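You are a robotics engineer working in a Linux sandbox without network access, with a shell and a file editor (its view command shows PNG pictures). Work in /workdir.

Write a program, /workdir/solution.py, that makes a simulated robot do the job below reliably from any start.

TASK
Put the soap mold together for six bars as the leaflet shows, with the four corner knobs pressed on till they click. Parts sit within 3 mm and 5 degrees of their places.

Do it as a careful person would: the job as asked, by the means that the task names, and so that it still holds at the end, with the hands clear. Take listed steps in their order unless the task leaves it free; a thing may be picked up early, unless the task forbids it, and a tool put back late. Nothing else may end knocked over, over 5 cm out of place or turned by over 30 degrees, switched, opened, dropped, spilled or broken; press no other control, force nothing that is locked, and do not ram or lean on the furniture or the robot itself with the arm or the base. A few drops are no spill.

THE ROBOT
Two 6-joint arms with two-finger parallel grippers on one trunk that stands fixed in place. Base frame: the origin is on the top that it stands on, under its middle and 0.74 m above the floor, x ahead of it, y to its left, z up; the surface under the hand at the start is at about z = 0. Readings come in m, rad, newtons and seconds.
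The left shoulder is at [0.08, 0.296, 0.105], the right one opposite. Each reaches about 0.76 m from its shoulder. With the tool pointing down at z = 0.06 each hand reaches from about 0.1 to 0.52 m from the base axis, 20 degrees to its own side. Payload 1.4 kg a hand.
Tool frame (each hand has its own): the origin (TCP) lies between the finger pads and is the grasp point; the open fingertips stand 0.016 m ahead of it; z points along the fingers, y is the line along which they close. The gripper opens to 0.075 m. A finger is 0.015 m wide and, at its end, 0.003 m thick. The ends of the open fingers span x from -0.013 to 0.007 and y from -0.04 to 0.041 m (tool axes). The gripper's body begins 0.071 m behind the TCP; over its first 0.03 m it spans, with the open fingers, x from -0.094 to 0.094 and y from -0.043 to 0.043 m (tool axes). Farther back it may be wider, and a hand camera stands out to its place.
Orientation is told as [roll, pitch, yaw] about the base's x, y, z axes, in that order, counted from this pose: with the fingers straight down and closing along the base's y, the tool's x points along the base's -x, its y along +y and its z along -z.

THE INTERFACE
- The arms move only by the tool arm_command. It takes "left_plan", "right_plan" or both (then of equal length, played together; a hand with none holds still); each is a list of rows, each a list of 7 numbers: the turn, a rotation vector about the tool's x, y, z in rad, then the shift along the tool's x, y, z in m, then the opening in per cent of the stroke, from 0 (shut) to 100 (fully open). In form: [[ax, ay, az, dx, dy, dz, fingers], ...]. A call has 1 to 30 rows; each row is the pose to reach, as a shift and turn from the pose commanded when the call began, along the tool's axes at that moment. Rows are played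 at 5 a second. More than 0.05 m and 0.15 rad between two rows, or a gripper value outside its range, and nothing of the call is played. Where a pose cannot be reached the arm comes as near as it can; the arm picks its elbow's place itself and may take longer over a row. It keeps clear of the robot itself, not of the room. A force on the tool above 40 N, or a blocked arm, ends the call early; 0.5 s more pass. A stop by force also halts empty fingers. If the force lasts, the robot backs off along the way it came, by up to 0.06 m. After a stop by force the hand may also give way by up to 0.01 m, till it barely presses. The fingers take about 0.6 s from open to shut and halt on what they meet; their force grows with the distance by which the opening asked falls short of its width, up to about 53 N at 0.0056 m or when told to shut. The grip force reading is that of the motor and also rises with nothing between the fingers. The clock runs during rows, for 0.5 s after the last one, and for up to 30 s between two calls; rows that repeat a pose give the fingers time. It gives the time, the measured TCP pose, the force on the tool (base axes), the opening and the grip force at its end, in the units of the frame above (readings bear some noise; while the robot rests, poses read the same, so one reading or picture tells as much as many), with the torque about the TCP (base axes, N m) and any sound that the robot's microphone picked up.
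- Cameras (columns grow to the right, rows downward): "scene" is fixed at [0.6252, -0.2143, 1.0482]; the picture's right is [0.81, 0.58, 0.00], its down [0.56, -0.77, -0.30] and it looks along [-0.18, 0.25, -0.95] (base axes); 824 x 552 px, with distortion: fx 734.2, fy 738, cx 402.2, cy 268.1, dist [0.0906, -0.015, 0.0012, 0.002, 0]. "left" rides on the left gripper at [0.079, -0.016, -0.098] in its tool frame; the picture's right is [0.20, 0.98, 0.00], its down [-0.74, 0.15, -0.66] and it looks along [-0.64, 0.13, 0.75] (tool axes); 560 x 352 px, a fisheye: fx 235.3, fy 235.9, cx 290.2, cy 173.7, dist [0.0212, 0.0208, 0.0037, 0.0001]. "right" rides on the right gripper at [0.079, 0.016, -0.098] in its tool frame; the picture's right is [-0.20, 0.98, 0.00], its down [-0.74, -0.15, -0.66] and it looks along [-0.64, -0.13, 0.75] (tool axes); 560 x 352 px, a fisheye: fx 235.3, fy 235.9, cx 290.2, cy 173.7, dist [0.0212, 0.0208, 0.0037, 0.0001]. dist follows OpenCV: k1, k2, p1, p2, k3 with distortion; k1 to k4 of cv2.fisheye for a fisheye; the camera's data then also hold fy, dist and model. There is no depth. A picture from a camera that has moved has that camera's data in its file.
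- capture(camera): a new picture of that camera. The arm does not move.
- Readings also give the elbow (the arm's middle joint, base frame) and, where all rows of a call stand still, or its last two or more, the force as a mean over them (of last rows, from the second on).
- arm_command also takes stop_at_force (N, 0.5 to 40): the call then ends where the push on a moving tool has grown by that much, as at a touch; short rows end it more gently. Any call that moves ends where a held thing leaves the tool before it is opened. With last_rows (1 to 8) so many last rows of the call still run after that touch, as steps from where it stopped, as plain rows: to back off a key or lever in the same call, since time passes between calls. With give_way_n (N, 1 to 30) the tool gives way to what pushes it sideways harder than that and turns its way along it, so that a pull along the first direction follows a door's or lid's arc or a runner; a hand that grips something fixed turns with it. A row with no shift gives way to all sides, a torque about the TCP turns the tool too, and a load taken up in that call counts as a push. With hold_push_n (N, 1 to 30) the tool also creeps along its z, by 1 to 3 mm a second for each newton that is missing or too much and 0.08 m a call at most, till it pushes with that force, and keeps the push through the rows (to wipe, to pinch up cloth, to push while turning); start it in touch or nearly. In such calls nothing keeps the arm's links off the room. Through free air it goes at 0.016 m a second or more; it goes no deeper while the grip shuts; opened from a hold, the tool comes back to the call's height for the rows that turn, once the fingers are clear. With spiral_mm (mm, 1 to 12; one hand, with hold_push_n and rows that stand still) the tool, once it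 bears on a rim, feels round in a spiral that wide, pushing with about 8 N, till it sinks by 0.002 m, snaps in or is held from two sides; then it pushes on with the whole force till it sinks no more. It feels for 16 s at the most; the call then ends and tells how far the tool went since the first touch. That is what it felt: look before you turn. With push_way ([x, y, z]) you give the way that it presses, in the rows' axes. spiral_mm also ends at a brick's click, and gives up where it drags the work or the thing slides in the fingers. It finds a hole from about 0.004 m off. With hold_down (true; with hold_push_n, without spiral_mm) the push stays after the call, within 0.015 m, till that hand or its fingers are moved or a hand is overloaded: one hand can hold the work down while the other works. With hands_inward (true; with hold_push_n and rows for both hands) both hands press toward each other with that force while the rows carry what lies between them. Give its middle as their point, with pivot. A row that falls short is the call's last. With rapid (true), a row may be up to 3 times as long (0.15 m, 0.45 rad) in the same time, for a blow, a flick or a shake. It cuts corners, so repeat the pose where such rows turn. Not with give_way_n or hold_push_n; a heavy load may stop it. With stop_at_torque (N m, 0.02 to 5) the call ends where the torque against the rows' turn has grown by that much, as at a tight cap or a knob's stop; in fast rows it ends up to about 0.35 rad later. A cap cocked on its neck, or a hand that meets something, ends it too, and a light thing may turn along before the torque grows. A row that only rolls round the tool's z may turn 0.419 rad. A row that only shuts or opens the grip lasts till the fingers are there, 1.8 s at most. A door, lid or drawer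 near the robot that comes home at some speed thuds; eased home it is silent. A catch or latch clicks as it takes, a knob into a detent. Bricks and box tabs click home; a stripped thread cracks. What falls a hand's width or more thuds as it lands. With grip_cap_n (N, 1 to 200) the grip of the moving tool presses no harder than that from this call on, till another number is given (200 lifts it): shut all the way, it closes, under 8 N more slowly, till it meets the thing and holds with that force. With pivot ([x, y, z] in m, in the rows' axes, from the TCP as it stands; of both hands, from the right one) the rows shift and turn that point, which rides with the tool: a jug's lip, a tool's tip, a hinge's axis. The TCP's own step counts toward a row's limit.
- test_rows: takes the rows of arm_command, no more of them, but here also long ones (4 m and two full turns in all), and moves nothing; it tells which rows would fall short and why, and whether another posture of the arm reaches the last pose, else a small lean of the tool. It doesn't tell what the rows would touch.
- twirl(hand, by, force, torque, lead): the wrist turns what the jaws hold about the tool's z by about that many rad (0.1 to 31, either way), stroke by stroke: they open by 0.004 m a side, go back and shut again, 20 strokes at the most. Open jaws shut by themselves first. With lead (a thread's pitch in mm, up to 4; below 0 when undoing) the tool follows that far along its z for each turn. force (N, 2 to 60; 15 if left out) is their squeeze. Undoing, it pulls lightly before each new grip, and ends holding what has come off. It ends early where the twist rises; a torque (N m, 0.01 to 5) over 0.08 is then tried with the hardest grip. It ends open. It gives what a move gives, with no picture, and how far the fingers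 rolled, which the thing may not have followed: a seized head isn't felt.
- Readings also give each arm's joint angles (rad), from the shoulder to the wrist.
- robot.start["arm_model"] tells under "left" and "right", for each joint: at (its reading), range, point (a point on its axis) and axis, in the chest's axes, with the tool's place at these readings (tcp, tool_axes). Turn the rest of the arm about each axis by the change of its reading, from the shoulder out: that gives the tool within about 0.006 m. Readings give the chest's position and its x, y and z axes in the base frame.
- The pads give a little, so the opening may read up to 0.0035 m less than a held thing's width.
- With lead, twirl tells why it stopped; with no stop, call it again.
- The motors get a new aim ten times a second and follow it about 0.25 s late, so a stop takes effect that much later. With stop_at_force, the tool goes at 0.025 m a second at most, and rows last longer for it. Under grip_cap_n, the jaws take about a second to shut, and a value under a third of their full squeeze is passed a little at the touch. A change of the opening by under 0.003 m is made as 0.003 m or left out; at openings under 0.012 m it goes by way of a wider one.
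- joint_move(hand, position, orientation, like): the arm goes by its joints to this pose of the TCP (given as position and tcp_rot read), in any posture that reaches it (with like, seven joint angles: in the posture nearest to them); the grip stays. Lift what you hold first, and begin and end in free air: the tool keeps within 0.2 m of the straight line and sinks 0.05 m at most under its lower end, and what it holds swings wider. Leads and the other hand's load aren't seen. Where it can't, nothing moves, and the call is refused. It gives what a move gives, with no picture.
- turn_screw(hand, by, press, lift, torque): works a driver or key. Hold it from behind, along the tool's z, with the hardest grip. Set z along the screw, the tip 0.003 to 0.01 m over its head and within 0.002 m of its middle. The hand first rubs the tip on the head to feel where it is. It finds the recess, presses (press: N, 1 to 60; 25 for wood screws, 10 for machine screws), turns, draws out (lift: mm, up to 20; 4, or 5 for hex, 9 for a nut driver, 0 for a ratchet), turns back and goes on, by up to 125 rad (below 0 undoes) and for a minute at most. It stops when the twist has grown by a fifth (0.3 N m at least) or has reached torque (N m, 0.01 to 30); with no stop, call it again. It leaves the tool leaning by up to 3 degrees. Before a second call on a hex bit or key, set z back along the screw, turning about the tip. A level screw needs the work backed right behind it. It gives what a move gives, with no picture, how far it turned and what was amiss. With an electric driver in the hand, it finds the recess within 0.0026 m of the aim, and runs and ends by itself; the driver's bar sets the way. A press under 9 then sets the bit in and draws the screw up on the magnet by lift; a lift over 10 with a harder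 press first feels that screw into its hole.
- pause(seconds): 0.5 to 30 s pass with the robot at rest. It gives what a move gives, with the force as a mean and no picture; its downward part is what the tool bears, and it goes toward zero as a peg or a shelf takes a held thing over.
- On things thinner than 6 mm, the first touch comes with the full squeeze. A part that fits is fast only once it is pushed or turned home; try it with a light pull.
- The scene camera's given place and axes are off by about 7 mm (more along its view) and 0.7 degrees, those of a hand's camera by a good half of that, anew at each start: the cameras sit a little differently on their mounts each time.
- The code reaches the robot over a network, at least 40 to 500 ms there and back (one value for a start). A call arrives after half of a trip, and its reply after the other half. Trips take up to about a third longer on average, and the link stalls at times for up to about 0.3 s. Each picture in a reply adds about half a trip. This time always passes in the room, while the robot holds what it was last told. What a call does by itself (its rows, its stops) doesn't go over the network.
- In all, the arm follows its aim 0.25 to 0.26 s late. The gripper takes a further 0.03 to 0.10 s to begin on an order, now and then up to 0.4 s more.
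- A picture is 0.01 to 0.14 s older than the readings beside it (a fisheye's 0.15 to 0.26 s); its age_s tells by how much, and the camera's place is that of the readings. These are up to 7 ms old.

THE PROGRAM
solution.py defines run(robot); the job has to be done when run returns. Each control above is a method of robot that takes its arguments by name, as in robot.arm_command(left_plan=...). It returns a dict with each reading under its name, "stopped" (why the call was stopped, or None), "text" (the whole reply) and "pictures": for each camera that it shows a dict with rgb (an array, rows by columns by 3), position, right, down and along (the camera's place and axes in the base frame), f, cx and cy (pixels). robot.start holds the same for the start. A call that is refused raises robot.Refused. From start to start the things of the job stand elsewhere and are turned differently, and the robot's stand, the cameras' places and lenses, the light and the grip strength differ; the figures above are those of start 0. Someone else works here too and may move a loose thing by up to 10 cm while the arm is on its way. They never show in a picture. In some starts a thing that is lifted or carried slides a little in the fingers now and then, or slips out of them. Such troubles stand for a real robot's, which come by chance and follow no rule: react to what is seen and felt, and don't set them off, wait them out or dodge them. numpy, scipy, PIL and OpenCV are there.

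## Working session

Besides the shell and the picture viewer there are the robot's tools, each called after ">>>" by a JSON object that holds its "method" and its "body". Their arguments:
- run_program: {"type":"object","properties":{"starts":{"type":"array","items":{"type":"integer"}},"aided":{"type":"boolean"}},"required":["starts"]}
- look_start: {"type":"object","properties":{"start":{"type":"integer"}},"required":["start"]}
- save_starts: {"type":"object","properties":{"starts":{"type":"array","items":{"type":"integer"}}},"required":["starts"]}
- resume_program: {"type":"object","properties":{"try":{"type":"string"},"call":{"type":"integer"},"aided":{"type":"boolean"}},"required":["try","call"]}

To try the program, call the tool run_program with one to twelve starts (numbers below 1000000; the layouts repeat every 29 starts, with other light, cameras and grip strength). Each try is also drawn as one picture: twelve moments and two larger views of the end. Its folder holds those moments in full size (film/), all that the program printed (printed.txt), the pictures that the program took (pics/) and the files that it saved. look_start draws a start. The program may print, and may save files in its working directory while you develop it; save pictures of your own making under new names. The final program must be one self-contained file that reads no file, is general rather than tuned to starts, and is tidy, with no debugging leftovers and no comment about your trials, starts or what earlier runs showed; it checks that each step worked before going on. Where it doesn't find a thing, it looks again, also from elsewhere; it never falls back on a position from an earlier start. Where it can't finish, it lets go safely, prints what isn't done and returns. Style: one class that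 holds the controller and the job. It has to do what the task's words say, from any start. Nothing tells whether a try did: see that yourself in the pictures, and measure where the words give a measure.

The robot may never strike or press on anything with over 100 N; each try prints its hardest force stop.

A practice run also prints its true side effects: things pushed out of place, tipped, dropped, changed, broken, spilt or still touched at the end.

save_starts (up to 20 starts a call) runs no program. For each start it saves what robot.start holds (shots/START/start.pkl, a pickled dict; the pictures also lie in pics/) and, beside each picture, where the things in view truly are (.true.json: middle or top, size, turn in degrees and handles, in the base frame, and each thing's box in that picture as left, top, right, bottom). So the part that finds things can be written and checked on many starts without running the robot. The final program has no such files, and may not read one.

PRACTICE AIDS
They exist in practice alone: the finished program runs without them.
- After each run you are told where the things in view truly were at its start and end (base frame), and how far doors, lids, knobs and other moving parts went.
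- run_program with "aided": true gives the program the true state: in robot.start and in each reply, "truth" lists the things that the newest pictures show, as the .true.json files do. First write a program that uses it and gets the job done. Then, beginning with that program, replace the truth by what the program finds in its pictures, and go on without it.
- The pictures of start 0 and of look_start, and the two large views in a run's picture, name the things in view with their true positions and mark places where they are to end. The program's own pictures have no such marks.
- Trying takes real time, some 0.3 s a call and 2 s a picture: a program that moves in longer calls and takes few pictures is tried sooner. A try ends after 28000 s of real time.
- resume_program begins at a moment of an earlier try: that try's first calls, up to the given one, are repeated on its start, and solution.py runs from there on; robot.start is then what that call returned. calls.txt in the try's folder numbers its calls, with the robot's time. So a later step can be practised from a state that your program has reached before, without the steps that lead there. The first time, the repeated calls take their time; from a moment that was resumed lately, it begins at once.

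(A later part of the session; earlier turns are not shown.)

```bash
cd /workdir; cat src/b_see.py
```

```text
# ---------------------------------------------------------------- the robot and its job

OPEN = 0.075
CELL = 0.005
FLAT = (0.05, 0.05)


class MoldAssembler:
    """Sees, moves and does the job. Frames are named: the hands, their cameras and the things."""

    def __init__(self, robot):
        self.robot, self.reading = robot, robot.start
        self.random = np.random.default_rng(0)
        self.state, self.cov, self.frames = np.zeros(0), np.zeros((0, 0)), {}
        self.joints, self.offsets, self.plays, self.seen_from = {}, {}, {}, {}
        self.command, self.opening, self.widths, self.trim, self.homes, self.adrift = {}, {}, {}, {}, {}, set()
        self.barred, self.tried, self.spotted_from, self.heard = {hand: [] for hand in SIDE}, [], None, ''
        self.board_home, self.unchecked, self.orderly, self.tows, self.setbacks = None, None, None, 0, 0
        shots = robot.start['pictures']
        self.add('scene', None, camera_pose(shots['scene']), spread(0.6, (6, 6, 12)))
        for hand in SIDE:
            self.joints[hand] = self.seen_from[hand] = joints_for(hand, self.read_pose(hand))
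            self.offsets[hand], self.plays[hand] = self.allot(np.full(6, 2.2 * DEG)), self.allot(PLAY)
            self.add(hand, None, EYE, TOOL_PLAY)
            self.add(hand + ' camera', hand, inv(self.read_pose(hand)) @ camera_pose(shots[hand]),
                     spread(0.4, (2.5, 2.5, 4)))

    # ------------------------------------------------------------ what is known

    def allot(self, sigmas):
        """Adds unknowns to the filter and returns where they are."""
        start = len(self.state)
        self.state = np.r_[self.state, 0 * sigmas]
        self.cov = np.pad(self.cov, (0, len(sigmas)))
        self.cov[start:, start:] = np.diag(sigmas ** 2)
        return slice(start, len(self.state))

    def add(self, name, parent, pose, sigmas, shape=None):
        """Puts a frame at a pose in its parent, forgetting where it was."""
        if name not in self.frames:
            self.frames[name] = Data(slot=self.allot(sigmas), shape=shape)
        frame = self.frames[name]
        frame.parent, frame.rest, frame.shape = parent, pose, shape or frame.shape
        self.state[frame.slot] = self.cov[frame.slot] = self.cov[:, frame.slot] = 0
        self.doubt(name, sigmas)

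    def doubt(self, name, sigmas, axes=EYE):
        """Makes a frame's pose less sure: about its own axes, and along them or some others that are given in it."""
        slot, root = self.frames[name].slot, np.diag(sigmas)
        root[3:] = axes[:3, :3] @ root[3:]
        self.cov[slot, slot] += root @ root.T

    def fade(self, slot, sigmas, keep):
        """Lets an error that comes and goes be forgotten in part."""
        self.state[slot] *= keep
        self.cov[slot] *= keep
        self.cov[:, slot] *= keep
        self.cov[slot, slot] += np.diag(sigmas ** 2) * (1 - keep ** 2)

    def bias(self, hand):
        return self.state[self.offsets[hand]] + self.state[self.plays[hand]]

    def pose(self, name, within=None):
        return self.locate(name)[0] if within is None else inv(self.locate(within)[0]) @ self.locate(name)[0]

    def locate(self, name):
        """A frame's true pose, and the twist about the origin that each unknown gives it."""
        if name is None:
            return EYE, np.zeros((6, len(self.state)))
        frame = self.frames[name]
        pose, twists = self.locate(frame.parent)
        if name in SIDE:
            links = arm_frames(name, self.joints[name] + self.bias(name))
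            pose, axes = links[6], links[range(6), :3, AXES]
            screws = np.c_[axes, np.cross(links[:6, :3, 3], axes)]
            twists[:, self.offsets[name]] = twists[:, self.plays[name]] = screws.T
        pose = pose @ frame.rest @ from_vector(self.state[frame.slot])
        own = twists[:, frame.slot]
        own[:3, :3] = own[3:, 3:] = pose[:3, :3]
        own[3:, :3] = np.cross(pose[:3, 3], pose[:3, :3].T).T
        return pose, twists

    def things(self):
        return [name for name, frame in self.frames.items() if frame.shape and len(frame.shape.boxes)]

    def on(self, parent):
        return [name for name in self.things() if self.frames[name].parent == parent]

    def read_pose(self, hand):
        pose = shift(*self.reading[hand + '_position'])
        pose[:3, :3] = Rotation.from_euler('xyz', self.reading[hand + '_tcp_rot']).as_matrix()
        return pose @ DOWN

    def gap(self, hand):
        return self.reading[hand + '_finger_gap']

    # ------------------------------------------------------------ matching pictures

    def snap(self, camera):
        if camera in SIDE:
            keep = np.exp(-0.03 - norm(self.joints[camera] - self.seen_from[camera]) / 0.5)
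            self.fade(self.plays[camera], PLAY, keep)
            self.fade(self.frames[camera].slot, TOOL_PLAY, keep)
            self.seen_from[camera] = self.joints[camera]
        shot = self.robot.capture(camera=camera)['pictures'][camera]
        return develop(camera + ' camera' if camera in SIDE else camera, shot)

    def concealed(self, camera, points, owner=None):
        """Which points the things or the arms hide from a camera."""
        eye = self.pose(camera)[None, :3, 3]
        covers = [(name, self.frames[name].shape.boxes, 0.2 * MM) for name in self.things()
                  if name != owner or self.frames[name].shape.kind == 'solid']
        balls = [(np.linspace(start, end, 12), np.full(12, radius)) for start, end, radius in BODY[:1]]
        for hand in SIDE:
            joints = self.joints[hand] + self.bias(hand)
            middles, radii = arm_balls(hand, joints, self.gap(hand))
            balls.append((carry(arm_frames(hand, joints)[1], mesh([0], [0], [0, 0.065])), [0.05, 0.04]))
            if self.frames[camera].parent == hand:
                covers.append((hand, gripper_boxes(self.gap(hand) + 2 * MM), -1.5 * MM))
                middles, radii = middles[-6:], radii[-6:]
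            balls.append((middles, radii))
        middles, radii = map(np.concatenate, zip(*balls))
        rays, ends = points - eye, middles - eye
        share = np.clip(rays @ ends.T / (rays ** 2).sum(1)[:, None], 0, 1)
        gone = (norm(share[..., None] * rays[:, None] - ends, axis=2) < radii + 8 * MM).any(1)
        for name, boxes, skin in covers:
            back = inv(self.pose(name))
            gone[~gone] = hidden(carry(back, points[~gone]), carry(back, eye)[0], boxes, skin)
        return gone

    def outline(self, picture, name):
        """Edge points of a thing that should show in the picture, some pixels apart, with their steps."""
        shape, view = self.frames[name].shape, self.pose(name, picture.camera)
        points, steps = knob_outline(inv(view)[:3, 3]) if shape is KNOB else (shape.points, shape.steps)
        pixels = project(picture, carry(view, points))
        pitch = norm(project(picture, carry(view, points + steps)) - pixels, axis=1)
        spacing = 1.5 if shape is KNOB else 4
        keep = in_view(picture, pixels) & (np.arange(len(points)) * 0.618034 % 1 < pitch / spacing)
        if len(shape.boxes):
            keep[keep] = ~self.concealed(picture.camera, carry(self.pose(name), points[keep]), name)
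        return points[keep], steps[keep]

    def imaged(self, picture, name, points, steps):
        """Where edge points fall in the picture, their normals there, and how the unknowns move them in space."""
        (pose, twists), (camera, camera_twists) = self.locate(name), self.locate(picture.camera)
        view = inv(camera) @ pose
        seen = carry(view, points)
        pixels = project(picture, seen)
        normals = (project(picture, carry(view, points + 0.1 * steps)) - pixels)[:, ::-1] * [-1, 1]
        twists = twists - camera_twists
        turns = camera[:3, :3].T @ twists[:3]
        moves = camera[:3, :3].T @ (twists[3:] + np.cross(twists[:3].T, camera[:3, 3]).T)
        return Data(seen=seen, pixels=pixels, normals=normals / (norm(normals, axis=1)[:, None] + 1e-12),
                    twists=np.r_[turns, moves])

    def guesses(self, picture, names):
        """States that lay the outlines near edges, evolved from all that the present doubt allows."""
        values, vectors = np.linalg.eigh(self.cov)
        root = vectors * np.sqrt(np.maximum(values, 0))
        seen, normals, motion = [], [], []
        for name in names:
            points, steps = self.outline(picture, name)
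            some = self.random.permutation(len(points))[:max(60, 360 // len(names))]
            edge = self.imaged(picture, name, points[some], steps[some])
            twists = (edge.twists @ root).T
            seen.append(edge.seen)
            normals.append(edge.normals)
            motion.append(np.cross(twists[:, None, :3], edge.seen) + twists[:, None, 3:])
        seen, normals, motion = np.concatenate(seen), np.concatenate(normals), np.concatenate(motion, 1)
        if len(seen) < 20:
            return []
        swing = (motion / norm(seen, axis=1)[:, None]).reshape(len(root), -1) * picture.lens['f'] / np.sqrt(len(seen))
        squares, basis = np.linalg.eigh(swing @ swing.T)
        if squares.max() < 1.5 ** 2:
            return []
        basis, sizes = basis[:, squares > 0.25], np.sqrt(squares[squares > 0.25])
        motion = np.float32(basis.T @ motion.reshape(len(root), -1))
        crowd = 1.3 * self.random.standard_normal((1500, len(sizes)))
        for grade in np.round(np.linspace(np.clip(np.log(sizes.max() / 3.75) / np.log(1.5), 0, 4), 0, 3)):
            for _ in range(4):
                pixels = project(picture, np.float32(seen) + (np.float32(crowd) @ motion).reshape(len(crowd), -1, 3))
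                merit = 120 * edge_odds(picture, 1.5 ** (grade + 1), pixels, normals).mean(1) - (crowd ** 2).sum(1) / 2
                best = crowd[np.argsort(-merit)[:90]]
                a, b, c = best[self.random.integers(len(best), size=(3, 400))]
                crowd = np.r_[best, a + 0.5 * (b - c)]
        distinct = []
        for one in best:
            if all(norm((one - other) * sizes) > 3 for other in distinct):
                distinct.append(one)
        return [self.state + root @ basis @ one for one in distinct[:3]]

    def refine(self, picture, names, start):
        """Pulls the outlines onto the picture's edges from a state. Leaves the filter as it was."""
        prior, self.state = self.state, start
        unit = np.eye(len(prior))
        for turn, reach in enumerate((4, 3, 3, 2, 2, 2)):
            if turn in (0, 3):
                outlines = {name: self.outline(picture, name) for name in names}
            fit = Data(information={}, quality={}, counts={}, score=0)
            pull = 0 * prior
            for name, (points, steps) in outlines.items():
                fit.counts[name], fit.quality[name] = len(points), 0
                if len(points) < 8:
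                    continue
                edge = self.imaged(picture, name, points, steps)
                miss, clear = nearest_edges(picture, edge.pixels, edge.normals, reach)
                slopes = np.stack([((project(picture, edge.seen + step) - edge.pixels) * edge.normals).sum(1) / 1e-5
                                   for step in 1e-5 * np.eye(3)], 1)
                slopes = np.c_[np.cross(edge.seen, slopes), slopes]
                weighted = slopes.T * clear / (1 + (miss / (0.35 * reach)) ** 2) / (0.5 * reach) ** 2
                fit.information[name] = edge.twists.T @ (weighted @ slopes) @ edge.twists
                pull += edge.twists.T @ (weighted @ miss)
                hits = np.sqrt(clear) * np.exp(-miss ** 2 / 1.6)
                fit.quality[name] = hits.mean()
                fit.score += 0.5 * (hits - 0.35).sum()
            information = sum(fit.information.values(), 0 * unit)
            gain = np.linalg.solve(information @ self.cov + unit, pull + information @ (self.state - prior))
            self.state = prior + self.cov @ gain
        fit.state, self.state = self.state, prior
        fit.score -= gain @ self.cov @ gain / 2
        return fit

    def match(self, picture, names):
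        starts = [self.state] + self.guesses(picture, names)
        return max((self.refine(picture, names, start) for start in starts), key=lambda fit: fit.score)

    def learn(self, picture, names, fit=None):
        """Matches things in a picture, learns from those that fit and returns their names."""
        fit = fit or self.match(picture, names)
        good = [name for name in names if fit.quality[name] > GOOD_FIT]
        if good and any(name not in good for name in fit.information):
            fit = self.refine(picture, good, fit.state)
        if good:
            information = sum(fit.information.values(), 0 * self.cov)
            cov = np.linalg.solve(self.cov @ information + np.eye(len(self.state)), self.cov)
            self.state, self.cov = fit.state, (cov + cov.T) / 2
        return good

    # ------------------------------------------------------------ searching the table

    def overhead(self, picture, cell=CELL):
        """Returns the table's grid and a function that lays a colour cue, as seen at some height, onto it."""
        grid = np.stack(np.meshgrid(np.arange(-0.1, 1.1, cell), np.arange(-0.5, 0.8, cell), indexing='ij'), -1)
        view = inv(self.pose(picture.camera))

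        def lay(image, height):
            pixels = project(picture, carry(view, np.dstack([grid, np.full(grid.shape[:2], height)])))
            return sample(image, pixels), in_view(picture, pixels)

        colours, seen = lay(picture.smooth, 0)
        colours = colours[seen & (abs(grid - [0.45, 0]) < [0.35, 0.3]).all(2)]
        tint = colours[:, 0] / (colours[:, 2] + 1)
        cues = colour_cues(picture.smooth, np.median(colours[tint < np.percentile(tint, 60)], 0))
        return grid, lambda cue, height: np.multiply(*lay(np.float32(cues[cue]), height))

    def candidates(self, picture, name, near=None):
        """The likeliest poses of a flat-standing thing, by its colours."""
        grid, lay = self.overhead(picture)
        layers = {key: lay(*key) for key in {patch[:2] for patch in PATTERNS[name]}}
        span = np.arange(-50, 51) * CELL
        best, best_yaw = np.full(grid.shape[:2], -9.), np.zeros(grid.shape[:2])
        for yaw in np.arange(0, 180 if name == 'base' else 360, 5) * DEG:
            u = np.add.outer(span * np.cos(yaw), span * np.sin(yaw))
            v = np.add.outer(-span * np.sin(yaw), span * np.cos(yaw))
            kernels = dict.fromkeys(layers, 0)
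            for cue, height, x, y, half_x, half_y, weight in PATTERNS[name]:
                patch = (abs(u - x) < half_x) & (abs(v - y) < half_y)
                kernels[cue, height] += weight * patch / patch.sum()
            votes = sum(cv2.filter2D(layers[key], -1, np.float32(kernels[key]), borderType=cv2.BORDER_CONSTANT)
                        for key in layers)
            if name == 'leaflet':
                towards = self.pose(picture.camera)[:2, 3] - grid
                votes[towards @ [np.sin(yaw), -np.cos(yaw)] < 0.5 * norm(towards, axis=2)] = -9
            best, best_yaw = np.maximum(best, votes), np.where(votes > best, yaw, best_yaw)
        if near is not None:
            best[norm(grid - near, axis=2) > 0.2] = -9
        poses = []
        for _ in range(6 if name == 'leaflet' else 3):
            cell = np.unravel_index(best.argmax(), best.shape)
            poses.append(planar(*grid[cell], best_yaw[cell]))
            best[norm(grid - grid[cell], axis=2) < 0.03] = -9
        return poses

    def find(self, picture, name):
        """Searches a picture for the base, a board or the leaflet. Tells whether it is there."""
        before = self.pose(name) if name in self.things() else None
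        poses = self.candidates(picture, name, None if before is None else before[:2, 3])
        loose = spread(FLAT + (4,), (30, 25, 0.2) if name == 'leaflet' else (6, 6, 0.2))
        if before is None:
            self.add(name, None, EYE, loose, SHAPES[name])
            for index, (kind, stand) in enumerate(STANDS.get(name, ())):
                self.add(f'{kind} {index}', name, stand, IN_CLIPS, PLATES[kind])
        elif name != 'leaflet':
            period = np.pi if name == 'base' else np.pi / 2
            poses = [planar(*pose[:2, 3], yaw_of(before) + wrap(yaw_of(pose) - yaw_of(before), period))
                     for pose in poses]
        if before is None and name in STANDS:
            poses = [pose @ spin(Z, turn) for pose in poses for turn in (0, np.pi)]
        names, trials = self.family(name), []
        for pose in poses + ([] if before is None else [before]):
            self.add(name, None, pose, loose)
            trials.append((self.match(picture, names).score, pose))
        self.add(name, None, max(trials, key=lambda trial: trial[0])[1], loose)
        if name in self.learn(picture, names):
            return True
        if before is None:
            for part in names:
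                self.frames[part].shape = None
        else:
            self.add(name, None, before, loose)
        return False

    def dark_spots(self, picture):
        """Where a picture shows spots of a knob's size that are darker than all around, the likeliest first."""
        cell, height = 2 * MM, 0.016
        grid, lay = self.overhead(picture, cell)
        dark, votes = lay('dark', height), 0
        for angle in np.arange(16) * np.pi / 8:
            steps = np.outer([6 * MM, 10 * MM, 13 * MM, 22 * MM], [np.cos(angle), np.sin(angle)]) / cell
            *inside, outside = (np.roll(dark, step, (0, 1)) for step in np.int32(steps.round()))
            contrast = (np.max(inside, 0) + np.mean(inside, 0)) / 2 - outside
            votes = votes + np.interp(contrast, (-0.2, 0, 0.3, 0.8), (-0.45, 0, 0.7, 1)) / 16
        votes = cv2.blur(votes, (3, 3)) - cv2.blur(lay('green', height) + lay('wood', height) ** 4 / 2, (9, 9))
        peaks = (votes == cv2.dilate(votes, np.ones((15, 15)))) & (votes > 0.45)
        places = np.c_[grid[peaks], np.full(peaks.sum(), height)]
        strayed = distance_to(SHAPES['short board'].boxes[:1], carry(inv(self.pose('short board')), places))
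        merits = votes[peaks] - 0.7 * np.clip(strayed - 0.03, 0, 0.5)
        rays, tries = self.pose(picture.camera)[:3, 3] - places, self.tries_at(places)
        likely = ((merits > 0.45) & (tries <= self.setbacks) & (rays[:, Z] > 0.45 * norm(rays, axis=1))
                  & (self.room_at(places) > 0) & ~self.concealed(picture.camera, places))
        return places[likely][np.argsort((0.1 * tries - merits)[likely])]

    def tries_at(self, places):
        """How often the hands have gone for a knob at some places in vain."""
        return (norm(places[..., None, :2] - np.reshape(self.tried, (-1, 2)), axis=-1) < 0.02).sum(-1)

    def spot_knobs(self, picture):
        """Notes, roughly, where the loose knobs are."""
        names = [name for name in KNOBS if name not in self.frames or self.frames[name].parent is None]
        for name in self.waiting('knob'):
            if name in names:
                self.frames[name].shape = None
        places = []
        for place in self.dark_spots(picture):
            if all(norm((place - other)[:2]) > 0.02 for other in places):
                places.append(place)
        for name, place in zip(names, places):
            self.add(name, None, shift(*place), spread(0, 4), KNOB)
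        self.spotted_from = self.pose(picture.camera)[:3, 3]

    def knob_rests(self, place):
        """How a knob that was spotted at a place may lie: flat, on its side or leaning on a board's edge."""
        eye, rests = self.spotted_from, []
        board = min((self.pose(name) for name in STANDS), key=lambda pose: norm(pose[:3, 3] - place))
        local = carry(inv(board), place[None])[0, :2]
        beyond = abs(local) - SHAPES['short board'].boxes[0, 1, :2]
        for floor, possible in ((0, beyond.max() > 0), (BOARD_TOP, beyond.max() < 0.012)):
            if possible:
                rests += [(floor, 0, 0, (0.3, 0.3))] + [(floor, yaw, 88 * DEG, (8, 2)) for yaw in HEADINGS[:12:2]]
        for axis in (X, Y):
            if -0.008 < beyond[axis] < 0.025 and beyond.max() < 0.025:
                outward = yaw_of(board) + axis * np.pi / 2 + np.pi * (local[axis] < 0)
                rests.append((0, outward, 32 * DEG, (4, 5)))
        for floor, yaw, tilt, doubt in rests:
            middle = eye + (place - eye) * (floor + knob_height(tilt) - eye[Z]) / (place - eye)[Z]
            yield shift(*middle) @ spin(Z, yaw) @ spin(Y, tilt), spread(doubt + (0,), 0)

    def hole_shows(self, picture, name):
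        """Whether the face of a knob that is turned to the camera has the hole in its middle."""
        view = self.pose(name, picture.camera)
        radii, angles = np.meshgrid(np.array([1, 2, 3, 8, 10, 12]) * MM, HEADINGS)
        face = np.sign(inv(view)[Z, 3]) * KNOB_HALF
        points = np.dstack([radii * np.cos(angles), radii * np.sin(angles), 0 * radii + face])
        light = sample(picture.smooth, project(picture, carry(view, points))).mean(2)
        log('     face', round(np.percentile(light[:, :3], 30) / np.median(light[:, 3:]), 2), np.median(light[:, 3:]), (inv(view)[:3, 3] / norm(view[:3, 3])).round(2))
        return np.percentile(light[:, :3], 30) < 0.75 * np.median(light[:, 3:])

    def make_out(self, picture, name):
        """Finds how a loose knob lies from a hand's picture. Tells whether there is one."""
        def suppose(pose, sigmas):
            self.add(name, None, pose, sigmas)
            self.doubt(name, spread(0, (doubt, doubt, 0.5)), inv(pose))

        trials, place, doubt = [], self.pose(name)[:3, 3], 4 if self.spotted_from[Z] > SHELF else 12
        for rest in self.knob_rests(place):
            suppose(*rest)
            trials.append((self.match(picture, [name]).score, rest))
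        log('     rests', ' '.join(f'{np.arccos(rest[0][2, 2]) / DEG:.0f}/{rest[0][2, 3] / MM:.0f}:{score:.0f}' for score, rest in trials))
        suppose(*max(trials, key=lambda trial: trial[0])[1])
        return bool(self.learn(picture, [name]))

    # ------------------------------------------------------------ searching for a plate that got away

    def lose(self, name):
        """Forgets all about a part but where it was last."""
        self.add(name, None, self.pose(name), spread(0, 0))
        self.frames[name].shape = self.unchecked = None

    def unexplained(self, picture, wanted=True):
        """A copy of a picture in which only edges count that belong to no known thing."""
        free = np.ones(picture.size[::-1], np.uint8)
        hand = self.frames[picture.camera].parent
        for name in self.things() + [f'{hand} fingers'] * bool(hand):
            edge = self.imaged(picture, name, *self.outline(picture, name))
            dashes = edge.pixels[:, None] + edge.normals[:, None, ::-1] * [[4, -4], [-4, 4]]
            cv2.polylines(free, np.int32(dashes.round()), False, 0, 3)
        return Data(**{**vars(picture), 'wanted': (free > 0) & wanted, 'gaps': None, 'odds': {}})

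    def strew(self, pose, reach, count):
        """Random poses in which a plate may have come to rest round a pose, most of them flat or upright."""
        wild, normal = self.random.random(count), self.random.standard_normal((5, count))
        yaw = yaw_of(pose) + self.random.choice([0, np.pi], count) + 2 * normal[0] * wild * self.random.random(count)
        roll = self.random.choice([-np.pi / 2, 0, np.pi / 2], count) + 0.5 * normal[1] * self.random.random(count)
        x, y = (pose @ MIDDLE)[:2, 3:] + reach * wild * normal[2:4]
        poses = planar(x, y, yaw) @ spin(Y, 0.15 * normal[4]) @ spin(X, roll) @ inv(MIDDLE)
        lowest = carry(poses, mesh([-0.05, 0.05], [0], [0, WIDTH]))[..., Z].min(1)
        return shift(z=self.random.choice([3, 3, 12, 24, 40, 75], count) * MM - lowest) @ poses

    def hunt(self, shape, pictures, poses):
        """Varies many poses of a plate till they fit the pictures. Returns the fittest, the best first."""
        def merits(poses):
            lowest = carry(poses, mesh([-shape.half, shape.half], [0], [0, WIDTH]))[..., Z].min(1)
            return 10 * np.minimum(lowest + 3 * MM, 0) - lowest + sum(
                plate_support(picture, shape, inv(self.pose(picture.camera)) @ poses, blur * coarse)
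                for picture, coarse in zip(pictures, (1, 1.5)))

        for blur, keep, rounds in ((5, 800, 6), (3.4, 250, 12), (2.2, 100, 14)):
            poses = poses[np.argsort(-piecewise(merits, poses))[:keep]]
            for _ in range(rounds):
                tries = np.repeat(poses, 7, 0)
                sizes = self.random.random((len(tries), 1)) * (self.random.random((len(tries), 7)) < 0.6)
                steps = self.random.normal(0, np.r_[spread((7, 3, 3), 1.8), 0.007] * blur * sizes)
                steps[::7] = 0
                tries = self.along_sight(tries, steps[:, 6]) @ MIDDLE @ from_vector(steps[:, :6]) @ inv(MIDDLE)
                poses = tries[7 * np.arange(keep) + piecewise(merits, tries).reshape(keep, 7).argmax(1)]
        return poses[np.argsort(-merits(poses))]

    def along_sight(self, poses, shares):
        """Poses moved away from the scene camera by shares of their distance."""
        return shift(*shares * (poses[:, :3, 3] - self.pose('scene')[:3, 3]).T) @ poses

    def levelled(self, name, pose):
        """A plate's pose made quite flat or upright on what is under it, and how much that leaves in doubt."""
        roll = np.round(np.arctan2(pose[Z, Y], pose[Z, Z]) / (np.pi / 2)) * np.pi / 2
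        flat, (x, y, _) = abs(np.sin(roll)) > 0.5, (pose @ MIDDLE)[:3, 3]
        floor = max(z for z in (0, BOARD_TOP, FLOOR) if z == 0 or self.room_at(np.array([[x, y, z - MM]]), [name]) < 0)
        height = floor + (PLATES[name[:-2]].thickness if flat else WIDTH) / 2
        return (planar(x, y, yaw_of(pose), height) @ spin(X, roll) @ inv(MIDDLE),
                spread((0.5, 3, 0.5), (5, 0.5, 5)) if flat else spread((0.5, 0.5, 3), (5, 5, 0.5)))

    def settle(self, picture, name, poses):
        """Puts a plate where it best fits a picture: at one of the poses, in its clips, or in or over a seat."""
        shape, (board, stand), distinct = PLATES[name[:-2]], clips_of(name), []
        for pose in poses:
            points = carry(pose, shape.inside)
            room = self.room_at(points, [name]).min()
            if len(distinct) < 6 and room > -2.5 * MM and min(room, points[:, Z].min()) < 0.025 and all(
                    abs(carry(other @ HALF_TURNS, shape.inside) - points).max((1, 2)).min() > 0.012
                    for other in distinct):
                distinct.append(pose)
        rests = [(0, pose, spread(3, 3)) for pose in distinct] + [(5, self.pose(board) @ stand, SLIPPED)]
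        rests += [(5, *self.levelled(name, pose)) for pose in distinct[:4]]
        for seat in self.free_seats(name[:-2]):
            seat = self.pose('base') @ seat
            rests += [(5, seat, spread(1, 1)), (0, seat @ shift(z=0.02), np.hypot(SLID, spread(2, 2)))]
        trials = []
        for favour, *rest in rests:
            self.add(name, None, *rest, shape)
            fit = self.match(picture, [name])
            trials.append((favour + fit.score - 0.1 * fit.counts[name] - 8 * (rest[0][Z, Z] < -0.7), rest))
        self.add(name, None, *max(trials, key=lambda trial: trial[0])[1])
        return self.match(picture, [name])
```

```bash
cd /workdir; cat src/c_move.py
```

```text
    def family(self, name):
        return [part for part in [name] + self.on(name) if part in self.things() and part not in KNOBS]

    def in_sight(self, picture, groups):
        return [name for group in groups for name in self.family(group) if len(self.outline(picture, name)[0]) >= 25]

    def learn_around(self, picture, groups):
        names = self.in_sight(picture, groups)
        if names:
            self.learn(picture, names)

    def check_grip(self, picture, name):
        """Finds how a held part sits in the fingers: as it did, or after a small or a large slide."""
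        cov, trials = self.cov, []
        order = [0, 2, 1, 3, 5, 4] if by_edges(self.pose(self.frames[name].parent, name)) else range(6)
        for sigmas, handicap in ((IN_HAND, 0), (SLIPPED, 5), (SLID, 7)):
            self.cov = cov.copy()
            self.doubt(name, sigmas[order])
            fit = self.match(picture, [name])
            trials.append((fit.score - handicap, self.cov, fit))
        if max(trial[0] for trial in trials) > trials[0][0]: log('     slip', [round(trial[0], 1) for trial in trials], (max(trials, key=lambda trial: trial[0])[2].state[self.frames[name].slot] / spread(1, 1)).round(1))
        _, self.cov, fit = max(trials, key=lambda trial: trial[0])
        if not self.learn(picture, [name], fit):
            raise RuntimeError(f'the {name} is not in the fingers as expected')

    def look(self, hand, target, wide=False):
        """Takes a picture with a hand's camera and matches what the hand holds, a thing and its neighbours."""
        def named(groups):
            return list(dict.fromkeys([target] + self.in_sight(picture, groups)))

        picture, group = self.snap(hand), self.frames[target].parent or target
        for name in self.in_sight(picture, self.on(hand)):
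            self.check_grip(picture, name)
        names = named([group, 'base', *STANDS] if wide else [group])
        for name in names:
            self.doubt(name, CREEP)
        fit = self.match(picture, names)
        if fit.quality[target] < GOOD_FIT:
            self.doubt(group, spread(FLAT + (4,), (12, 12, 0)))
            self.doubt(target, 2 * IN_CLIPS)
            self.fade(self.plays[hand], 2 * PLAY, 0.5)
            names = named([group, 'base', *STANDS])
            fit = self.match(picture, names)
        if fit.quality[target] < GOOD_FIT:
            if target[:-2] in PLATES and group not in SIDE:
                self.lose(target)
            raise RuntimeError(f'the {target} is not where it was expected')
        self.learn(picture, names, fit)
        return picture

    def survey(self):
        """Parks both arms and finds the things again: in the scene picture, else from the hands."""
        for hand in SIDE:
            self.park(hand)
        picture, plates = self.snap('scene'), [name for name in self.frames if name[:-2] in PLATES]
        for name in set(plates) & set(self.on(None)):
            self.lose(name)
        for name in [name for name in SHAPES if not self.refind(picture, name)]:
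            if not any(self.find(view, name) for view in self.lookouts()):
                raise RuntimeError(f'the {name} cannot be found')
        if all(self.frames[name].parent in SHAPES for name in plates):
            self.orderly = picture
        self.spot_knobs(picture)
        for name in [name for name in plates if not self.frames[name].shape]:
            self.find_plate(picture, name)

    def refind(self, picture, name):
        if name in self.things():
            self.doubt(name, spread(FLAT + (1,), (3, 3, 0)))
            for part in self.on(name) if name in STANDS else ():
                self.doubt(part, spread((1.5, 0, 0.3), (4, 0.5, 0)))
            fit = self.match(picture, self.family(name))
            if fit.quality[name] > 0.65:
                return bool(self.learn(picture, self.family(name), fit))
        return self.find(picture, name)

    def views_of(self, place, distance, gap):
        """The hands and tool poses, with merits, that look at a place from a distance or else from farther."""
        headings, tilts = mesh(HEADINGS, np.arange(-35, 56, 5) * DEG).T
        tools, views = backed(pinching(place, headings, tilts), distance), []
        for hand in [hand for hand in SIDE if not self.on(hand)]:
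            joints = joints_for(hand, tools)
            merits = np.minimum(self.ease(hand, tools), 8 * self.clearance(hand, joints, gap).clip(-1, 0.03))
            views += [(merit - 0.02 * abs(turn) - 0.05 * abs(tilt - 20 * DEG), hand, tool)
                      for merit, turn, tilt, tool in zip(merits, joints[:, 5], tilts, tools) if merit > 0]
        return views if views or distance > 0.15 else self.views_of(place, distance + 0.055, gap)

    def view(self, hand, tool, gap):
        """A picture from a tool pose, with the base and the boards in it matched."""
        self.opening[hand] = 100 * gap / OPEN
        self.travel(hand, tool)
        picture = self.snap(hand)
        self.learn_around(picture, ['base', *STANDS])
        return picture

    def find_plate(self, scene, name):
        """Searches for a lost plate where the scene has changed, then makes sure from close by how it lies."""
        shape, last = PLATES[name[:-2]], self.pose(name)
        news = self.unexplained(scene, changed(scene, self.orderly))
        poses = self.hunt(shape, [news], self.strew(last, 0.08 + 0.02 * self.setbacks, 30000))
        fit = self.settle(scene, name, poses)
        likely = self.pose(name) @ from_vector(fit.state[self.frames[name].slot])
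        self.add(name, None, last, spread(0, 0))
        self.frames[name].shape = None
        for _, hand, tool in self.ranked(self.views_of((likely @ MIDDLE)[:3, 3], 0.12, OPEN))[:1]:
            picture, poses = self.view(hand, tool, OPEN), np.repeat(poses, 30, 0)
            poses = self.along_sight(poses, self.random.normal(0, 0.025, len(poses)))
            poses = np.r_[poses, self.strew(likely, 0.04, 15000)]
            fit = self.settle(picture, name, [last, *self.hunt(shape, [news, self.unexplained(picture)], poses)])
            log('   found', name, round(fit.quality[name], 2), fit.counts[name], (likely @ MIDDLE)[:3, 3], (self.pose(name) @ MIDDLE)[:3, 3], round(np.arccos(self.pose(name)[2, 2].clip(-1, 1)) / DEG))
            if fit.quality[name] > 0.6 and fit.counts[name] > 30:
                self.learn(picture, [name], fit)
                self.doubt(name, spread(1.5, 1.5))
                return self.assign(name)
        self.add(name, None, last, spread(0, 0))
        self.frames[name].shape = None
        raise RuntimeError(f'the {name} cannot be found')

    def assign(self, name):
        """Counts a plate that was found in its clips or home in a seat to its board or to the mold."""
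        board, stand = clips_of(name)
        homes = [('base', seat, spread(2, (3, 3, 2.5))) for seat in self.free_seats(name[:-2])]
        for (host, home, limits), turn in product(homes + [(board, stand, spread((6, 2, 4), (20, 4, 3)))], HALF_TURNS):
            off = to_vector(inv(home) @ self.pose(name, host) @ turn)
            if (abs(off) < limits).all():
                return self.add(name, host, home @ shift(off[3] * (host == board)), IN_CLIPS)

    def lookouts(self):
        """Pictures of the table that the free hands take from above it, one place after another."""
        posture, headings = (PEERING, (-35, -70, 0, 35)) if 'leaflet' in self.things() else (FOLDED, (-35, -70))
        for hand, heading in product(SIDE, headings):
            joints = np.r_[SIDE[hand] * heading * DEG, posture]
            if self.on(hand) or self.clearance(hand, joints, OPEN) < 0.015:
                continue
            self.opening[hand] = 100
            self.park(OTHER[hand])
            self.travel_to_joints(hand, joints + self.bias(hand))
            picture = self.snap(hand)
            self.learn_around(picture, [name for name in SHAPES if name in self.things()])
            yield picture

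    # ------------------------------------------------------------ keeping clear

    def ease(self, hand, poses):
        """How far an arm is from its limits, and from postures that it was not let into, at some true tool poses."""
        joints = joints_for(hand, poses) - self.bias(hand)
        return np.min([slack(joints)] + [2 * abs(joints - barred).max(-1) - 0.4 for barred in self.barred[hand]], 0)

    def room_at(self, points, ignore=()):
        """Distance from points to the nearest thing or foot of the robot, as far as it is under 10 cm."""
        room = np.min([distance_to_rod(points, foot, foot + [0, 0, 0.05]) for foot in FEET], 0) - 0.055
        for name in self.things():
            if name not in ignore:
                boxes, local = self.frames[name].shape.boxes, carry(inv(self.pose(name)), points)
                gaps = distance_to(np.array([[boxes[:, 0].min(0), boxes[:, 1].max(0)]]), local)
                gaps[gaps < 0.1] = distance_to(boxes, local[gaps < 0.1])
                room = np.minimum(room, gaps)
        return room

    def room_left(self, points):
        """Distance from points to the table, the shelf over it and the wall that the leaflet stands at."""
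        room = np.minimum(points[..., Z], SHELF - points[..., Z])
        if 'leaflet' in self.things():
            leaflet = self.pose('leaflet')
            room = np.minimum(room, 0.085 - (points - leaflet[:3, 3]) @ leaflet[:3, Y].round())
        return room

    def leeway(self, hand, readings, gap, other=None):
        """How far an arm is from being stopped for the robot's body or the other arm, parked or at given readings."""
        middles, radii = arm_balls(hand, readings, gap)
        others, other_radii = arm_balls(OTHER[hand], self.homes[OTHER[hand]] if other is None else other,
                                        self.gap(OTHER[hand]))
        margins = np.where(np.maximum.outer(radii, other_radii) > 0.03, 0.043, 0.012)
        room = (norm(middles[..., None, :] - others, axis=-1) - other_radii - margins).min(-1)
        for start, end, radius in BODY:
            room[..., :-2] = np.minimum(room, distance_to_rod(middles, start, end) - radius)[..., :-2]
        return (room - radii).min(-1)

    def clearance(self, hand, joints, gap=None, ignore=(), other=None):
        """How far an arm and its load are from everything else at each of some true joint angles."""
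        gap = self.gap(hand) if gap is None else gap
        middles, radii = arm_balls(hand, joints, gap)
        tool = arm_frames(hand, joints)[..., 6, :, :]
        for name in set(self.on(hand)) - set(ignore):
            boxes = self.frames[name].shape.boxes
            (x0, y0, z0), (x1, y1, z1) = boxes[:, 0].min(0), boxes[:, 1].max(0)
            hull = np.array(list(product(np.linspace(x0, x1, 9), (y0, y1), (z0, z1))))
            middles = np.concatenate([middles, carry(tool @ self.pose(name, hand), hull)], -2)
            radii = np.r_[radii, np.zeros(len(hull))]
        room = np.minimum(self.room_at(middles, [*ignore, *self.on(hand)]), self.room_left(middles))
        return np.minimum((room - radii).min(-1), self.leeway(hand, joints - self.bias(hand), gap, other))

    def route(self, hand, start, end):
        """A way through joint space that keeps clear: direct, over random via points, or over the best ones varied."""
        def dense(vias, step):
            corners = [start, *vias, end]
            legs = [np.linspace(a, b, int(abs((b - a) * [2, 2, 1.5, 1, 1, 1]).max() / step) + 2)
                    for a, b in zip(corners, corners[1:])]
            return np.concatenate([legs[0]] + [leg[1:] for leg in legs[1:]])

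        def lacks(way, margins):
            """For each margin, how much room and slack the way lacks. Near its ends it needs less."""
            places = arm_frames(hand, way)[:, 6, :3, 3]
            near_ends = (at_ends - 2 * MM + 0.1 * norm(places[:, None] - places[[0, -1]], axis=2)).min(1)
            room = np.minimum.outer(margins, near_ends) - self.clearance(hand, way, other=other)
            return np.maximum(room, 0).sum(1) + 0.1 * np.maximum(least_slack - slack(way - self.bias(hand)), 0).sum()

        def lifted(joints, bold):
            pose = arm_frames(hand, joints)[6]
            inward = (root_of(hand) - pose[:3, 3]) * [1, 1, 0] * self.random.uniform(-0.3 * bold, 0.3)
            pose = shift(*inward + [0, 0, self.random.uniform(0.01, 0.04 + 0.15 * bold)]) @ pose
            return joints_for(hand, pose) + np.eye(6)[0] * self.random.normal(0, 0.5 * bold)

        ends, other, best = np.array([start, end]), self.joints[OTHER[hand]], (np.inf, [])
        at_ends = self.clearance(hand, ends, other=other)
        least_slack = min(0.05, slack(ends - self.bias(hand)).min() - 0.01)
        for bold in np.linspace(0, 1, 1200):
            if bold < 0.1 or self.random.random() < 0.3:
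                vias = [lifted(start, bold), lifted(end, bold)]
                vias.insert(1, np.mean(vias, 0) + bold * self.random.normal([0, -0.2, 0, 0, 0, 0], 0.4))
                vias = [via for via in vias if bold and self.random.random() < 0.6]
            else:
                vias = list(best[1])
                index = self.random.integers(len(vias) + 1)
                if len(vias) < 4 and (index == len(vias) or self.random.random() < 0.2):
                    vias.insert(index, np.average([start, *vias, end][index:index + 2], 0, self.random.random(2)))
                index = min(index, len(vias) - 1)
                vias[index] = vias[index] + self.random.normal(0, self.random.uniform(0.02, 0.25), 6)
            margins = np.array([0.025 - 0.015 * bold, 0.025])
            lack = lacks(dense(vias, 0.24), margins) * 4
            if lack[0] == 0 or lack[1] < best[0]:
                lack = lacks(dense(vias, 0.06), margins)
            if lack[0] == 0:
                return dense(vias, 0.06)
            best = min(best, (lack[1], vias), key=lambda trial: trial[0])
        raise RuntimeError(f'the {hand} arm finds no clear way')

    # ------------------------------------------------------------ moving

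    def note(self, reply):
        self.reading = reply
        self.heard += ' '.join(line for line in reply['text'].splitlines() if line.startswith('heard'))
        self.joints = {hand: joints_for(hand, self.read_pose(hand)) for hand in SIDE}

    def send(self, hand, poses, **options):
        """Commands tool poses, one a row, in the robot's own uncorrected terms."""
        for first in range(0, len(poses), 30):
            part = poses[first:first + 30]
            rows = np.c_[to_vector(inv(self.command[hand]) @ part), np.full(len(part), self.opening[hand])]
            self.note(self.robot.arm_command(**{hand + '_plan': rows.tolist()}, **options))
            self.command[hand] = part[-1]
            stopped, refused = self.reading['stopped'], 'would meet' in self.reading['text']
            if stopped or refused or 'out of reach' in self.reading['text']:
                self.command[hand], self.trim[hand] = self.read_pose(hand), np.zeros(6)
                self.adrift.add(hand)
                if stopped or norm((self.command[hand] - part[-1])[:3, 3]) > 0.015:
                    self.barred[hand] += [joints_for(hand, poses[-1])] * refused
                    raise RuntimeError(f"the {hand} arm was stopped: {stopped or 'it cannot go there'}")

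    def permitted(self, hand, goal):
        """Whether the robot would let a tool go straight to a true pose."""
        move = to_vector(inv(self.command[hand]) @ arm_frames(hand, self.aim(hand, goal))[6])
        return 'fall short' not in self.robot.test_rows(**{hand + '_plan': [[*move.tolist(), 0]]})['text']

    def synchronise(self, hand):
        """In free air, makes the commanded pose a known one, with the elbow well bent the usual way."""
        joints = self.joints[hand] + max(0.8 - self.joints[hand][2], 0) * np.array([0, -0.6, 1, -0.5, 0, 0])
        joints = np.clip(joints, LOWEST + 0.02, HIGHEST - 0.02)
        pose, (q1, q2, q3, q4, q5, q6), side = arm_frames(hand, joints)[6], joints.tolist(), -SIDE[hand]
        self.note(self.robot.joint_move(
            hand=hand, position=pose[:3, 3].tolist(), like=[side * q1, q2, 0, q3, q4, side * q5 + np.pi / 2, side * q6],
            orientation=Rotation.from_matrix((pose @ DOWN)[:3, :3]).as_euler('xyz').tolist()))
        self.command[hand] = pose
        self.adrift.discard(hand)

    def aim(self, hand, poses):
        """The joint readings at which the tool truly has these poses."""
        return joints_for(hand, poses @ inv(from_vector(self.state[self.frames[hand].slot]))) - self.bias(hand)

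    def follow(self, hand, joints, step=0.03, rest=1):
        """Commands a way of joint readings in rows of about the given length, then rests for some rows."""
        poses = np.r_[self.command[hand][None], arm_frames(hand, np.clip(joints, LOWEST, HIGHEST))[:, 6]]
        rows = []
        for start, end in zip(poses, poses[1:]):
            move = to_vector(inv(start) @ end)
            count = int(max(norm(move[:3]) / 4, norm(move[3:])) / step) + 1
            rows.extend(between(start, end, np.arange(1, count + 1) / count))
        self.send(hand, np.array(rows + rows[-1:] * rest))

    def travel_to_joints(self, hand, end):
        if hand in self.adrift:
            self.synchronise(hand)
        way = self.route(hand, self.joints[hand] + self.bias(hand), end)
        self.trim[hand] = np.zeros(6)
        self.follow(hand, np.r_[way[2:-1:2], way[-1:]] - self.bias(hand), rest=2)

    def travel(self, hand, goal, alone=True):
        """Brings a tool to a true pose by a clear way, as a rule with the other arm parked."""
        if alone:
            self.park(OTHER[hand])
        end = self.aim(hand, goal) + self.bias(hand)
        if self.ease(hand, goal) < 0 or self.clearance(hand, end, self.opening[hand] * OPEN / 100) < -2 * MM:
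            raise RuntimeError(f'the {hand} hand cannot reach its goal')
        self.travel_to_joints(hand, end)
        if norm((self.pose(hand) - goal)[:3, 3]) > 0.02:
            self.adrift.add(hand)
            raise RuntimeError(f'the {hand} hand has not arrived')

    def park(self, hand):
        if abs(self.joints[hand] - self.homes[hand]).max() > 0.1:
            self.travel_to_joints(hand, self.homes[hand] + self.bias(hand))

    def glide(self, hand, goal, step=0.008):
        """Moves a tool straight to a true pose."""
        self.follow(hand, self.aim(hand, goal[None]) + self.trim[hand], step)

    def steer(self, hand, goal):
        """Glides to a true pose and learns what the joints' friction takes away. Returns the distance left."""
        self.glide(hand, goal)
        self.trim[hand] = np.clip(self.trim[hand] + 0.8 * (self.aim(hand, goal) - self.joints[hand]), -0.02, 0.02)
        return norm((self.pose(hand) - goal)[:3, 3])

    def relax(self, hand):
        """Commands the pose that the hand has, so that it stops pushing."""
        self.trim[hand] = np.zeros(6)
        self.follow(hand, self.joints[hand][None], 0.008)

    def rise(self, hand, height, step=0.012):
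        """Moves a tool straight up, and back towards the shoulder as far as its reach demands."""
        pose = self.pose(hand)
        inward = (root_of(hand) - pose[:3, 3]) * [1, 1, 0]
        goals = shift(*(np.outer(np.linspace(0, 0.2, 21), inward) + [0, 0, height]).T) @ pose
        self.glide(hand, goals[np.argmax(self.ease(hand, goals) > min(0.05, self.ease(hand, pose)))], step)

    def set_gap(self, hand, gap):
        self.opening[hand] = 100 * gap / OPEN
        self.send(hand, np.tile(self.command[hand], (4, 1, 1)))

    def prepare(self):
        """Calibrates the hand cameras by the open fingers and folds both arms up, away from the table."""
        for hand in SIDE:
            self.opening[hand], self.trim[hand] = 100, np.zeros(6)
            self.homes[hand] = np.r_[self.joints[hand][0], FOLDED]
            self.synchronise(hand)
            self.follow(hand, np.linspace(self.joints[hand], self.homes[hand], 10)[1:])
            self.add(hand + ' fingers', hand, EYE, spread(0, 0.1), finger_shape(hand))
            self.learn(self.snap(hand), [hand + ' fingers'])
```

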